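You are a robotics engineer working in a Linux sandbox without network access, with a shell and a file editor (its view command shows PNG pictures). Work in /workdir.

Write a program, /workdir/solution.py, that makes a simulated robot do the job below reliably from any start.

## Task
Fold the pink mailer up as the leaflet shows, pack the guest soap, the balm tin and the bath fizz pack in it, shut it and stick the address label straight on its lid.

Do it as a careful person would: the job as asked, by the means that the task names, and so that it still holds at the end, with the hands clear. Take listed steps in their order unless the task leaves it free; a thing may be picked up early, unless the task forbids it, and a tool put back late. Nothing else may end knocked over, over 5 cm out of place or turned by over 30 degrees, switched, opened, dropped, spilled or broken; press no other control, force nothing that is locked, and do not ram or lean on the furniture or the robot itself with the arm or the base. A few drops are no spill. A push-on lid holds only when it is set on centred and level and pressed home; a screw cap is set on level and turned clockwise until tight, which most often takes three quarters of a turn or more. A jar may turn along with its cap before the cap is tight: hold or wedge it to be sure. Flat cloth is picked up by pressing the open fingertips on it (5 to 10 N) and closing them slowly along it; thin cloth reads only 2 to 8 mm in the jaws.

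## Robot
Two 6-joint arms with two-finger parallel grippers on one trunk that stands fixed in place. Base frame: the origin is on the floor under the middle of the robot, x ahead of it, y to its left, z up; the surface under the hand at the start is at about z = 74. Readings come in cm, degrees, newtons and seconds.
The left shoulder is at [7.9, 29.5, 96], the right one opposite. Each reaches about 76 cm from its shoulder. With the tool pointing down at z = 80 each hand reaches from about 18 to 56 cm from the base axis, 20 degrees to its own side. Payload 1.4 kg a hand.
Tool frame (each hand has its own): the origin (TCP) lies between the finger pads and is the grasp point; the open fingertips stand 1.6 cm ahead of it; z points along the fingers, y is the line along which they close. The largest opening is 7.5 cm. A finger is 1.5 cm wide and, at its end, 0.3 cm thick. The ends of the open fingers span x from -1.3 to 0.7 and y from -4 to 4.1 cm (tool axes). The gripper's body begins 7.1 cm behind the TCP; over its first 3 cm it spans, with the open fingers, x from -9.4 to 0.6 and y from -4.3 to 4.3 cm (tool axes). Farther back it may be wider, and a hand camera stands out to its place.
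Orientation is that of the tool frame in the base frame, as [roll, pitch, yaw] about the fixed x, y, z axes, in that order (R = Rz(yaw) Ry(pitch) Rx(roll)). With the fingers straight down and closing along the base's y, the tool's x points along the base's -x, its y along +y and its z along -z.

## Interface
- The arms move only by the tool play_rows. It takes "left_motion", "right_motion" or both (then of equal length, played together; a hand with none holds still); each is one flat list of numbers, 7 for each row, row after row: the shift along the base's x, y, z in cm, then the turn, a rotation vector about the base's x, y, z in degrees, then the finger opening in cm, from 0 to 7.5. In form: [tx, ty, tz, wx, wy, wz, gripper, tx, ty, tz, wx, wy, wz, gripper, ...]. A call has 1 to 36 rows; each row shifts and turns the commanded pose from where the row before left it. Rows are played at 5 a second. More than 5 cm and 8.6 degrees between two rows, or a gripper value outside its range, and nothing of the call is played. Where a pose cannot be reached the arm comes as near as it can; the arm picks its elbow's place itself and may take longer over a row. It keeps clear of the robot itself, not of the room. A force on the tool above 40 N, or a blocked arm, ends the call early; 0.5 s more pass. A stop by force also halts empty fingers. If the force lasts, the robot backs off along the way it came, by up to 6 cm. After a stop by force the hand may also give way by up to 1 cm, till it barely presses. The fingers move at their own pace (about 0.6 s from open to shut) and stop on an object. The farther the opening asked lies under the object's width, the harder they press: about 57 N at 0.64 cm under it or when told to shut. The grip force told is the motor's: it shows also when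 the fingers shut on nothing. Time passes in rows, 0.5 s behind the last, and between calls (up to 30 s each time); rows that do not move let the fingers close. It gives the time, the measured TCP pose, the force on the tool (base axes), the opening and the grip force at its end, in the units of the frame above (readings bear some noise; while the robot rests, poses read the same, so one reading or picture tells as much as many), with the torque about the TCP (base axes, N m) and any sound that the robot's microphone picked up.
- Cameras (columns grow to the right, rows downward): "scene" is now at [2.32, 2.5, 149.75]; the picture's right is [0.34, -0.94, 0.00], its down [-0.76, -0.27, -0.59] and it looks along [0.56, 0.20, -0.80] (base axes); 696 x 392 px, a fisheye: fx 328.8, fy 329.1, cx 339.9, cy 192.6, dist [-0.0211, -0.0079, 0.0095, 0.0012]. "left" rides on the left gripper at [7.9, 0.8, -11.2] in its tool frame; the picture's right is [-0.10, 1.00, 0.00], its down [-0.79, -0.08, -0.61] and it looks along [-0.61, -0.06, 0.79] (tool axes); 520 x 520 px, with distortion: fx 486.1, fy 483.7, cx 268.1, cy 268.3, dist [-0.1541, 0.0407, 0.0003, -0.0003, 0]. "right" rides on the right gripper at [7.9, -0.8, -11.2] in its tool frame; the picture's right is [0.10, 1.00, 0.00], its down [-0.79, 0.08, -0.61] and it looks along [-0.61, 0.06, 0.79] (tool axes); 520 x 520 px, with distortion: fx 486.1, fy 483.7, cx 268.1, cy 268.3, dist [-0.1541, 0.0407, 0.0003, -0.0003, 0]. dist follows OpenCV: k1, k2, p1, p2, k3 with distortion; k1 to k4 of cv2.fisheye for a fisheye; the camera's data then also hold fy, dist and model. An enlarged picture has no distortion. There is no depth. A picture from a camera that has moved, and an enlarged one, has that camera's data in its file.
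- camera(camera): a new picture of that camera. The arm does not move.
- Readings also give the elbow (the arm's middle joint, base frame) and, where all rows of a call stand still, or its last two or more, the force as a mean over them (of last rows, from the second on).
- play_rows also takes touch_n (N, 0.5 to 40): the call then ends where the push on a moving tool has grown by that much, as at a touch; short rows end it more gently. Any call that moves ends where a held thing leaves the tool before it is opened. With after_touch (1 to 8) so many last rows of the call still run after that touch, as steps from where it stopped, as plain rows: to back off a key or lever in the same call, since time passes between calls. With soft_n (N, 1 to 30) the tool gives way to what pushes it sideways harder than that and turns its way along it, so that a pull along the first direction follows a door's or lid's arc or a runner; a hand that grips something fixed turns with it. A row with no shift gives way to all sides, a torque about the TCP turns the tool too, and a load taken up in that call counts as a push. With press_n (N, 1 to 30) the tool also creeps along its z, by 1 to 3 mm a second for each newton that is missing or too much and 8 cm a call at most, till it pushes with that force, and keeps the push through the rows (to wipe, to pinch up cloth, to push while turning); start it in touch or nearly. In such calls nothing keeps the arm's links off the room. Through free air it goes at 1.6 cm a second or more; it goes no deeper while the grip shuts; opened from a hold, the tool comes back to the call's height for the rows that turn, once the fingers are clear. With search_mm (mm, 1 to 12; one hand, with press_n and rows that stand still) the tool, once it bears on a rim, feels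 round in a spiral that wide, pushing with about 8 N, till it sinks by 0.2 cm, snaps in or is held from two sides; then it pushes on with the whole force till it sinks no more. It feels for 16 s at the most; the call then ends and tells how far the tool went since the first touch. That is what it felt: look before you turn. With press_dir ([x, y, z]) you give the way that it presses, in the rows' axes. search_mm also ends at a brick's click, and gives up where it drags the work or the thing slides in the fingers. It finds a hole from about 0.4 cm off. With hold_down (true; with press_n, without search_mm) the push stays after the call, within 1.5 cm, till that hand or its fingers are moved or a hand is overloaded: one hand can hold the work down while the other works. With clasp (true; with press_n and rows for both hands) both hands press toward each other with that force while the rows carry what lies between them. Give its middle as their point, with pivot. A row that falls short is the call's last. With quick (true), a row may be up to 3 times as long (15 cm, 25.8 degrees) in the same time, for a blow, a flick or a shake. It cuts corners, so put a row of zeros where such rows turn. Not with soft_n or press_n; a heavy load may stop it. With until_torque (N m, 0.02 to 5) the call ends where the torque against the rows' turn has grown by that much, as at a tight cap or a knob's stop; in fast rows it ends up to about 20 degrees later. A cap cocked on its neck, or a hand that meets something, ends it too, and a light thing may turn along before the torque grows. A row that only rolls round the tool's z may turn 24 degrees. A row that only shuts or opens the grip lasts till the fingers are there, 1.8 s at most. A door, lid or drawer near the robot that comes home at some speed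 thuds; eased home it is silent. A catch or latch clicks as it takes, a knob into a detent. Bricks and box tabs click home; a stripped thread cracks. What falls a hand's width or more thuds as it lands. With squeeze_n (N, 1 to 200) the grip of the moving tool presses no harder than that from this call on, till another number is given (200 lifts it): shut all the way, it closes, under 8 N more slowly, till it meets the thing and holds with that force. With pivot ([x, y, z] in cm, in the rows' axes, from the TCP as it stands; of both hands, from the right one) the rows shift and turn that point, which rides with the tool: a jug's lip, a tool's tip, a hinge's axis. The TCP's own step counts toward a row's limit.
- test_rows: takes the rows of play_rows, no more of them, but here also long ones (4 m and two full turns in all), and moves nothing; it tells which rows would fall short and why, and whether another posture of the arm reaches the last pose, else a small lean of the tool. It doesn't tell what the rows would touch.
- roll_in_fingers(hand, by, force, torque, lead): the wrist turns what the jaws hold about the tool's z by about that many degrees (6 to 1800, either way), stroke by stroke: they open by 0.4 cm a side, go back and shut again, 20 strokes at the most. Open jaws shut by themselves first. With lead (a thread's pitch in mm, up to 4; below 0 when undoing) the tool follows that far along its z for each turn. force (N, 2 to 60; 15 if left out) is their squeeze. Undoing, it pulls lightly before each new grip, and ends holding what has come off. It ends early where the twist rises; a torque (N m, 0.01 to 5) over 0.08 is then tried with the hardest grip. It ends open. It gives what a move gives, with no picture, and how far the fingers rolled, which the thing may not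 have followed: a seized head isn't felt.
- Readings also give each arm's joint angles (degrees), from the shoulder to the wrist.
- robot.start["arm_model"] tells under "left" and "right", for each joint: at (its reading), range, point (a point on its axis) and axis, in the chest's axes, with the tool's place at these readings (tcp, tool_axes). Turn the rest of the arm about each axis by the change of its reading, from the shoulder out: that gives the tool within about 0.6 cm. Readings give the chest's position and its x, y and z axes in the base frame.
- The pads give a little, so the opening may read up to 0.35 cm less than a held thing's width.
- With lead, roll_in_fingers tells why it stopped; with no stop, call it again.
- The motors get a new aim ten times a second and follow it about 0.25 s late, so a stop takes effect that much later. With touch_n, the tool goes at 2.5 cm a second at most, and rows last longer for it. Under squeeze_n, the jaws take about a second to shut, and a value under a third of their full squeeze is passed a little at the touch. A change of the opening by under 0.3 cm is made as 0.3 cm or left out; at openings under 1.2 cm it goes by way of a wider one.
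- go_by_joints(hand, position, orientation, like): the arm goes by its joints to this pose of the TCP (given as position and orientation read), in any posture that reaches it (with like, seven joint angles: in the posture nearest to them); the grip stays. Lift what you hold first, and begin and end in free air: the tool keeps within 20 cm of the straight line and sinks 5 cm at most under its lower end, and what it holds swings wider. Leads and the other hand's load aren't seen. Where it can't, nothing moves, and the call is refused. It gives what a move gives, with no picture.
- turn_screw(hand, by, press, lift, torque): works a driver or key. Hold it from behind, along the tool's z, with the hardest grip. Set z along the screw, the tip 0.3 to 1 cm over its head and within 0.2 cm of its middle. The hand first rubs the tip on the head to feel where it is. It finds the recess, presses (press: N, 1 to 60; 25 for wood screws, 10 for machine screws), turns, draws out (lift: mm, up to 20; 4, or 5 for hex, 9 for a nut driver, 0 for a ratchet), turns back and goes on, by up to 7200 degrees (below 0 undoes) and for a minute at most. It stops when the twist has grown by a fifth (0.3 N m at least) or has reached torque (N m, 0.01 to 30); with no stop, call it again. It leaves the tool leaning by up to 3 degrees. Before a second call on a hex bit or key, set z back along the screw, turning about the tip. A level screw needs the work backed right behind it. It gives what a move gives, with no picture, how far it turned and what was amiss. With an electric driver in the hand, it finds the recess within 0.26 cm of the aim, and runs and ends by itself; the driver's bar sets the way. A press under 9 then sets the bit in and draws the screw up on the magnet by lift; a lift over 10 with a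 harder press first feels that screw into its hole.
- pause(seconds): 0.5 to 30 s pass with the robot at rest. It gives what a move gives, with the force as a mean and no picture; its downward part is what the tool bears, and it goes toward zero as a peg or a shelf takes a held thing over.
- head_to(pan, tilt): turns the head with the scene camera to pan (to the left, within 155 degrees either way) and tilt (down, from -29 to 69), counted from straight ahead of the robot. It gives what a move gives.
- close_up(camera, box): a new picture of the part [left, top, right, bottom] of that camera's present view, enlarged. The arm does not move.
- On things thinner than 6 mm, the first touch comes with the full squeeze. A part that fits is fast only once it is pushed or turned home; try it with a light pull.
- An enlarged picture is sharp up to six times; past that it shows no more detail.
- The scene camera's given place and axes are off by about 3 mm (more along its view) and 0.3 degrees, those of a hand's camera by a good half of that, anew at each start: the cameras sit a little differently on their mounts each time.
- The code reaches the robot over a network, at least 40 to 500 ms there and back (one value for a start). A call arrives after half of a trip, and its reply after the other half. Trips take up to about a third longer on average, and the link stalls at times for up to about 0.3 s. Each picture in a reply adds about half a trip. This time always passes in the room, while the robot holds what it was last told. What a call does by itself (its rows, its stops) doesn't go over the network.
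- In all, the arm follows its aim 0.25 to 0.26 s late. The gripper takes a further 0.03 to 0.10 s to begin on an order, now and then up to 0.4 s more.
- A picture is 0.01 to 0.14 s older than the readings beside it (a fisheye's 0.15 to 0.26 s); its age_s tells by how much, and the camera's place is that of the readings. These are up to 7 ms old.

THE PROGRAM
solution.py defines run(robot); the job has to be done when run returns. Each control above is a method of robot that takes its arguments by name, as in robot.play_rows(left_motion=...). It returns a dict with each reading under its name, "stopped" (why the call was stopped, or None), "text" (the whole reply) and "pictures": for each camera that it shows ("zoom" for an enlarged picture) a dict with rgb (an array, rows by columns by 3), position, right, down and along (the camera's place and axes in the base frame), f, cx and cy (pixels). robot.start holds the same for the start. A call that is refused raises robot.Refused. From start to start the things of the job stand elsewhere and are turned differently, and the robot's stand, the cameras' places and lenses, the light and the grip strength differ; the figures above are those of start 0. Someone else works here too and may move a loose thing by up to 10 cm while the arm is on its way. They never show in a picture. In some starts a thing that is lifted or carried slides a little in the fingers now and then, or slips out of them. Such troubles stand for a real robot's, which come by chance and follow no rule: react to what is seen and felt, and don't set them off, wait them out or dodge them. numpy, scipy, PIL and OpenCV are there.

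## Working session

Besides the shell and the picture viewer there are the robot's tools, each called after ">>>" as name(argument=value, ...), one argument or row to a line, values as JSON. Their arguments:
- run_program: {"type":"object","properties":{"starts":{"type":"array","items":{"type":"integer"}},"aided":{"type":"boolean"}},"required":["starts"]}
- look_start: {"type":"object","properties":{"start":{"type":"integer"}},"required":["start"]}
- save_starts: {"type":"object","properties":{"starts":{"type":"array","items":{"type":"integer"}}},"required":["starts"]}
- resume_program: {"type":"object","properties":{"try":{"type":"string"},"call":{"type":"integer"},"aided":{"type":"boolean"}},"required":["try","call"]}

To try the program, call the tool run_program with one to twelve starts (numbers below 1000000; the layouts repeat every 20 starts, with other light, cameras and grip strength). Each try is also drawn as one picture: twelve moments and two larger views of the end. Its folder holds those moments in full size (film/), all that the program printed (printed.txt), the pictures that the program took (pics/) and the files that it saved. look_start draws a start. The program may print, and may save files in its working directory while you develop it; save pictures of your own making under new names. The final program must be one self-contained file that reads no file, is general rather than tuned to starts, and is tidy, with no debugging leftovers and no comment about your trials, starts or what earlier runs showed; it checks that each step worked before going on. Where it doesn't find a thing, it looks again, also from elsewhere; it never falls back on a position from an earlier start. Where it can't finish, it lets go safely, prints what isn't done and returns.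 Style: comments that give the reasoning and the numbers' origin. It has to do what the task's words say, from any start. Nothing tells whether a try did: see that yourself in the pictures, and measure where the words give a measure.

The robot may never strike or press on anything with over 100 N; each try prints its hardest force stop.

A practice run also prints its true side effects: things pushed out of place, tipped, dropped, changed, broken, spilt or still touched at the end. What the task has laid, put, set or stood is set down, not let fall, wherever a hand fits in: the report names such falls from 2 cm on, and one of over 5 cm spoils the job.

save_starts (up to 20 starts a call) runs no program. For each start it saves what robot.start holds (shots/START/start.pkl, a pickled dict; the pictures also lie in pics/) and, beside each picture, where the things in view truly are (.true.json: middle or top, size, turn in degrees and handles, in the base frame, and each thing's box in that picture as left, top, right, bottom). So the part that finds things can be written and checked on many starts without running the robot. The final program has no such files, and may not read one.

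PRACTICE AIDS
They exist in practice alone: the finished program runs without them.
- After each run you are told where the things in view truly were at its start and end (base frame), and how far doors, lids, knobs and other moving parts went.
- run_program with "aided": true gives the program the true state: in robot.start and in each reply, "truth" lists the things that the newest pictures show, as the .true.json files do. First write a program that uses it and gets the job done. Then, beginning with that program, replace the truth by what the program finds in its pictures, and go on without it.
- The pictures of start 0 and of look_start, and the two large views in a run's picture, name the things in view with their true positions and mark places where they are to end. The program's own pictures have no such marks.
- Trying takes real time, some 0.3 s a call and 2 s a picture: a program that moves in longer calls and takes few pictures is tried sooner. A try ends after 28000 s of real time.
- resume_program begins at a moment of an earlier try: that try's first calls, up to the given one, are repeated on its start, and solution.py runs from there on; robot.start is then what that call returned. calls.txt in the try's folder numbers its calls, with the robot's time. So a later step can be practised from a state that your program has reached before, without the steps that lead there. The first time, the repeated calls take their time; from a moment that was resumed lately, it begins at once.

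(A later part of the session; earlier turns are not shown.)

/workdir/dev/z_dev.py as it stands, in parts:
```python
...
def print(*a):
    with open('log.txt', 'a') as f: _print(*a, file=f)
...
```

```bash
cd /workdir && ./P 105_start17 249 262 | cut -c1-130; ./P 105_start5 269 312 | cut -c1-130; python3 - <<'E'
import json,glob
for d in sorted(glob.glob('/workdir/runs/105*')):
    last={}
    for n,p,t in map(json.loads,open(d+'/truths.jsonl')):
        for x in t or []:
            if x['name'] in('guest soap','balm tin','bath fizz pack','address label','label feeder','gift board'):
                c=x['centre']
                if x['name'] in last and c[1]>15 and c[2]<76.5 and max(abs(a-b) for a,b in zip(c,last[x['name']]))>.5: print(d[-8:],n,x['name'],last[x['name']],c)
                last[x['name']]=c
E
```

```text
251 l[ 2.9 30.2 4.6] e[-0.4 -0.3 -0.5] f[-1.8 1.1 4.2] w7.5/0 box[ 0. -0.1 0.1] -0/0 soap[ 2.3 -2.1 1.4]/0 fizz[0. 3.6 1.5]/0
253 l[ 2.9 30.1 10.8] e[ 0.1 -0.2 0.2] f[ 0.2 0.6 -0.6] w7.5/0 box[ 0. -0.1 0.1] -0/0 soap[ 2.3 -2.1 1.4]/0 fizz[0. 3.6 1.5]/0
254 l[-17.1 45.8 22.5] e[-0.2 -0.1 0.2] f[ 0.2 -0.3 1. ] w7.5/0 box[ 0. -0.1 0.1] -0/0 soap[ 2.3 -2.1 1.4]/0 fizz[0. 3.6 1.5]/0
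255 @ 296 box[ 0. -0. 0.1] -1/0 soap[ 2.3 -2.1 1.4]/0 fizz[0. 3.6 1.5]/0
257 l[ 3.1 30.3 4.7] e[-0.4 -0.3 -0.5] f[-1.3 0.9 3.2] w7.5/0 box[ 0. -0. 0.1] -1/0 soap[ 2.3 -2.1 1.4]/0 fizz[0. 3.6 1.5]/0
   confirm 258 tin [ 0.4  0.1 -0.3  0. ]
259 l[ 3.7 30.4 3.6] e[-0.2 -0.3 -0.4] f[-1.6 1. 3.3] w7.5/0
260 l[ 3.7 30.6 1.3] e[-0.2 -0.3 -0.1] f[-0.1 1.1 0.4] w7.5/0
261 l[ 3.9 30.9 1.3] e[ 0. -0.1 -0.1] f[-1.3 0.4 2. ] w4.6/13
262 l[ 4.3 30.6 5.6] e[ 0.4 -0.1 0.2] f[-1.6 0.4 1.4] w4.6/13 box[ 0. -0. 0.1] -1/0 soap[ 2.3 -2.1 1.4]/0 fizz[0. 3.6 1.5]/0 tin[ 
271 l[20.6 33.9 6. ] e[ 0.2 -0.1 0.5] f[ 1.4 -0.2 -2.8] w7.3/0 box[-0.7 0. 0.1] -0/0 soap[ 2.3 -2. 1.4]/0
   confirm 272 fizz [-0.1 -0.2  0.1  0.5]
273 l[20.4 33.8 5. ] e[ 0.1 -0. 0.2] f[ 1.5 -0.4 -3.3] w7.3/0 box[-0.7 0. 0.1] -0/0 soap[ 2.3 -2. 1.4]/0
274 l[20.6 33.8 2.8] e[ 0.4 -0. 0.7] f[ 1.9 -0.5 -4.4] w7.3/0
275 l[20.9 33.6 8.8] e[ 0.2 -0.1 0. ] f[ 0.6 -0. -1.9] w7.3/0 box[-0.7 0. 0.1] -0/0 soap[ 2.3 -2. 1.4]/0
276 l[-16.9 48.7 22.9] e[0.4 0. 0.5] f[-1. -0.2 -6.8] w7.3/0 box[-0.7 0. 0.1] -0/0 soap[ 2.3 -2. 1.4]/0
277 @ 322 box[-0.7 0. 0.1] -0/0 soap[ 2.3 -2. 1.4]/0
279 l[20.7 33.8 6.1] e[ 0.3 -0.3 0.6] f[ 1.1 0.1 -2.2] w7.3/0 box[-0.7 0. 0.1] -0/0 soap[ 2.3 -2. 1.4]/0
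   confirm 280 fizz [0.1 0.1 0.1 7. ]
281 l[20.5 34.2 4.3] e[-0. 0.1 -0.5] f[ 2.2 -0.6 -3.9] w7.3/0 box[-0.7 0. 0.1] -0/0 soap[ 2.3 -2. 1.4]/0
282 l[21. 34.2 2.9] e[0.4 0.1 0.8] f[ 1.6 -0.5 -3.5] w7.3/0
283 l[21.5 34.2 9. ] e[0.5 0. 0.1] f[ 2.6 -0.5 -5.2] w7.3/0 box[-0.7 0. 0.1] -0/0 soap[ 2.3 -2. 1.4]/0
284 l[-17. 48.8 22.8] e[0.3 0.1 0.4] f[-0.6 -0.2 -3.1] w7.3/0 box[-0.7 0. 0.1] -0/0 soap[ 2.3 -2. 1.4]/0
285 @ 330 box[-0.7 0. 0.1] -0/0 soap[ 2.3 -2. 1.4]/0
287 l[20.6 33.8 5.9] e[ 0.2 -0.2 0.4] f[ 0.3 0.2 -0.8] w7.3/0 box[-0.7 0. 0.1] -0/0 soap[ 2.3 -2. 1.4]/0
   confirm 288 fizz [0.2 0.  0.  7. ]
289 l[20.6 34.1 4.5] e[ 0. 0.1 -0.1] f[ 1.2 -0.5 -2.6] w7.3/0 box[-0.7 0. 0.1] -0/0 soap[ 2.3 -2. 1.4]/0
290 l[20.9 34.2 2.7] e[0.3 0.2 0.7] f[ 1.1 -0.5 -2.5] w7.3/0
291 l[20.8 34.1 2.4] e[0.2 0.1 0.4] f[ 1.1 -0.4 -2.5] w4.0/10
292 l[20.4 34.1 5.5] e[-0.2 0.1 -0.5] f[-0.5 -0. 1.2] w4.0/10 box[-0.7 0. 0.1] -0/0 soap[ 2.3 -2. 1.4]/0 fizz[20.4 34.2 5.1]/1
293 l[-0.4 3.6 7.8] e[-0.5 0. -0.4] f[ 1. 0.1 -0.9] w4.0/11 box[-0.7 0. 0.1] -0/0 soap[ 2.3 -2. 1.4]/0 fizz[-0.1 3.4 7.6]/6
294 @ 340 box[-0.8 0.1 0.1] -0/0 soap[ 2.3 -2. 1.4]/0 fizz[0. 3.3 7.7]/6
   confirm 295 fizz [0.3 0.1 0.  0. ]
296 l[-0.6 3.8 1.7] e[-0.4 0.2 -0. ] f[ 1.6 -0.6 -3.4] w3.8/12 box[-0.8 0.1 0.1] -0/0 soap[ 2.3 -2. 1.4]/0 fizz[-0.1 3.6 1.6]/3
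297 l[-0.4 3.7 10.1] e[ 0.1 -0.2 0.4] f[ 0.7 -0.2 -1.9] w4.3/0 box[-0.8 0.1 0.1] -0/0 soap[ 2.3 -2. 1.4]/0 fizz[-0.1 3.7 1.5]/0
298 l[-17.1 48.8 22.8] e[0.3 0. 0.4] f[-0.7 -0. -2.6] w4.3/0 box[-0.8 0.1 0.1] -0/0 soap[ 2.3 -2. 1.4]/0 fizz[-0.1 3.7 1.5]/0
299 @ 345 box[-0.8 0. 0.1] -1/0 soap[ 2.3 -2. 1.4]/0 fizz[-0.1 3.7 1.5]/0
302 l[14.3 30. 5.5] e[ 0.2 -0.2 0.3] f[ 1.7 0.2 -3.6] w7.5/0 box[-0.8 0. 0.1] -1/0 soap[ 2.3 -2. 1.4]/0 fizz[-0.1 3.7 1.5]/0
304 l[14.6 29.9 11.9] e[ 0.3 -0.1 0.5] f[ 1.1 0. -2.7] w7.5/0 box[-0.8 0. 0.1] -1/0 soap[ 2.3 -2. 1.4]/0 fizz[-0.1 3.7 1.5]/0
305 l[-16.7 49. 23. ] e[0.3 0.1 0.6] f[-0.8 -0.3 -5.4] w7.5/0 box[-0.8 0. 0.1] -1/0 soap[ 2.3 -2. 1.4]/0 fizz[-0.1 3.7 1.5]/0
306 @ 352 box[-0.8 0. 0.1] -1/0 soap[ 2.3 -2. 1.4]/0 fizz[-0.1 3.7 1.5]/0
308 l[14.3 30. 5.1] e[ 0.1 -0.2 0. ] f[ 0.1 0.2 -0.3] w7.5/0 box[-0.8 0. 0.1] -1/0 soap[ 2.3 -2. 1.4]/0 fizz[-0.1 3.7 1.5]/0
   confirm 309 tin [ 0.2 -0.1 -0.3  0. ]
310 l[14.4 30. 4.3] e[ 0.1 -0.1 0.2] f[ 0.3 0.1 -0.7] w7.5/0
311 l[14.6 30. 1.8] e[ 0.2 -0.2 0.4] f[ 0.3 0.2 -1. ] w7.5/0
312 l[14.6 30. 1.6] e[ 0.2 -0.2 0.2] f[-0. 0.2 -0.3] w4.6/8
5_start0 261 balm tin [37.7, -7.5, 82.2] [44.8, 35.7, 75.8]
5_start0 261 gift board [45.1, 35.5, 74.4] [45.2, 36.1, 74.4]
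5_start0 275 balm tin [39.4, -7.3, 82.4] [44.5, 36.0, 75.8]
```

View /workdir/runs/105_start0/film.png

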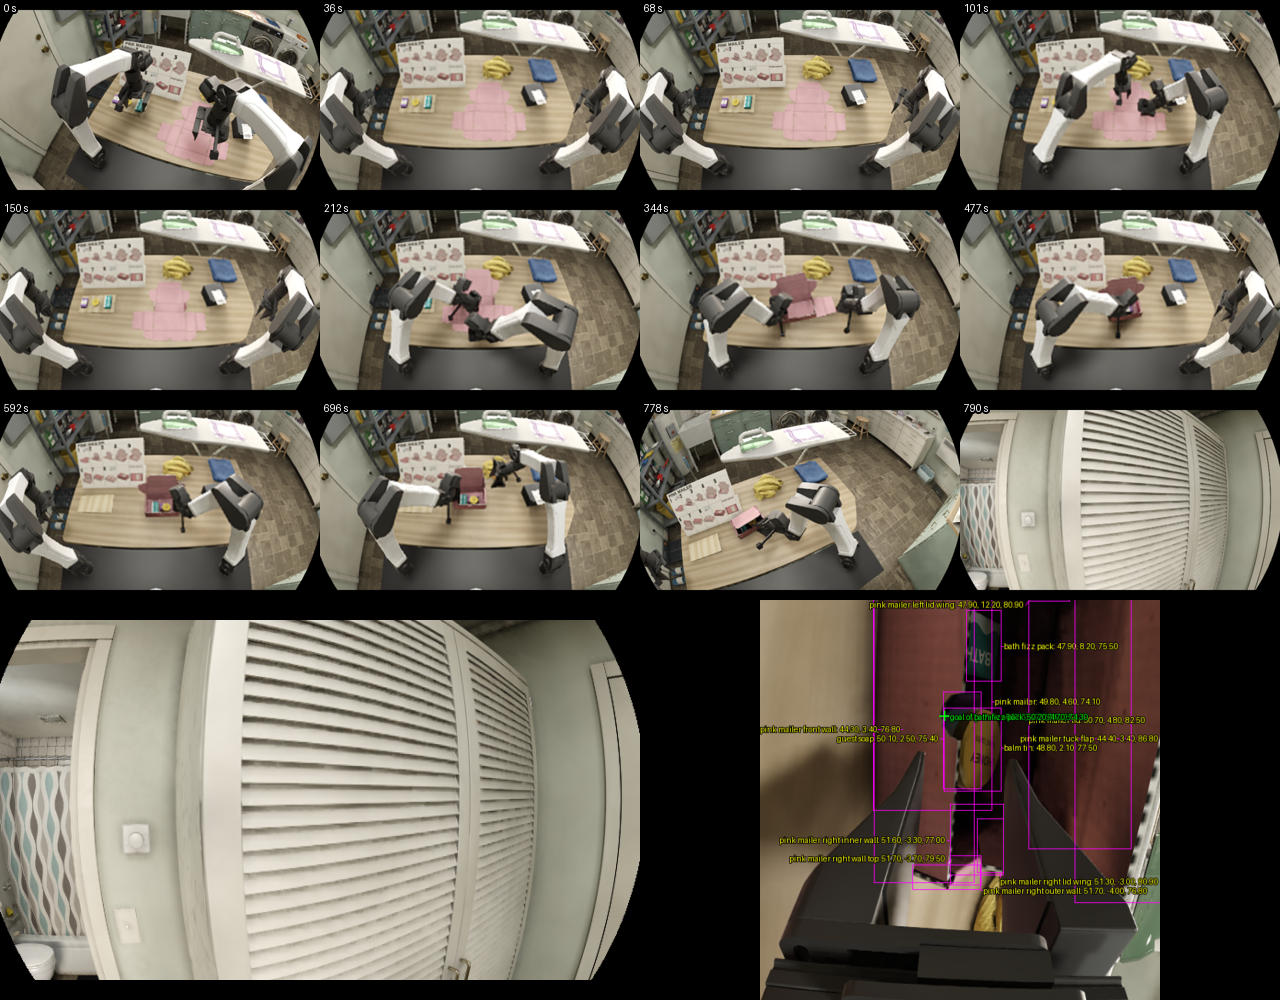

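```bash
cd /workdir && ls && wc -l dev/*
```

```text
B
D
L
P
S
build.sh
cal.pkl
data.py
dev
dev_bak_095
dev_bak_100
dev_bak_102
dry.py
ed.py
mkck.py
mont.py
opt.py
pics
runs
shots
solution.py
start0
terr.py
tlook.py
tthing.py
   123 dev/a_kin.py
    89 dev/b_model.py
    53 dev/b_shape.py
   266 dev/c_see.py
   357 dev/d_move.py
    80 dev/d_watch.py
   489 dev/e_job.py
    26 dev/exp.py
   276 dev/f_plan.py
    17 dev/kin0.py
    20 dev/lib.py
   199 dev/old_exp.txt
  1177 dev/probe.pkl
    48 dev/t1.py
     9 dev/t10.py
    26 dev/t2.py
    16 dev/t3.py
    30 dev/t4.py
    11 dev/t5.py
     6 dev/t6.py
    15 dev/t7.py
    19 dev/t8.py
    17 dev/t9.py
    35 dev/x1.py
   111 dev/z_dev.py
  3515 total
```

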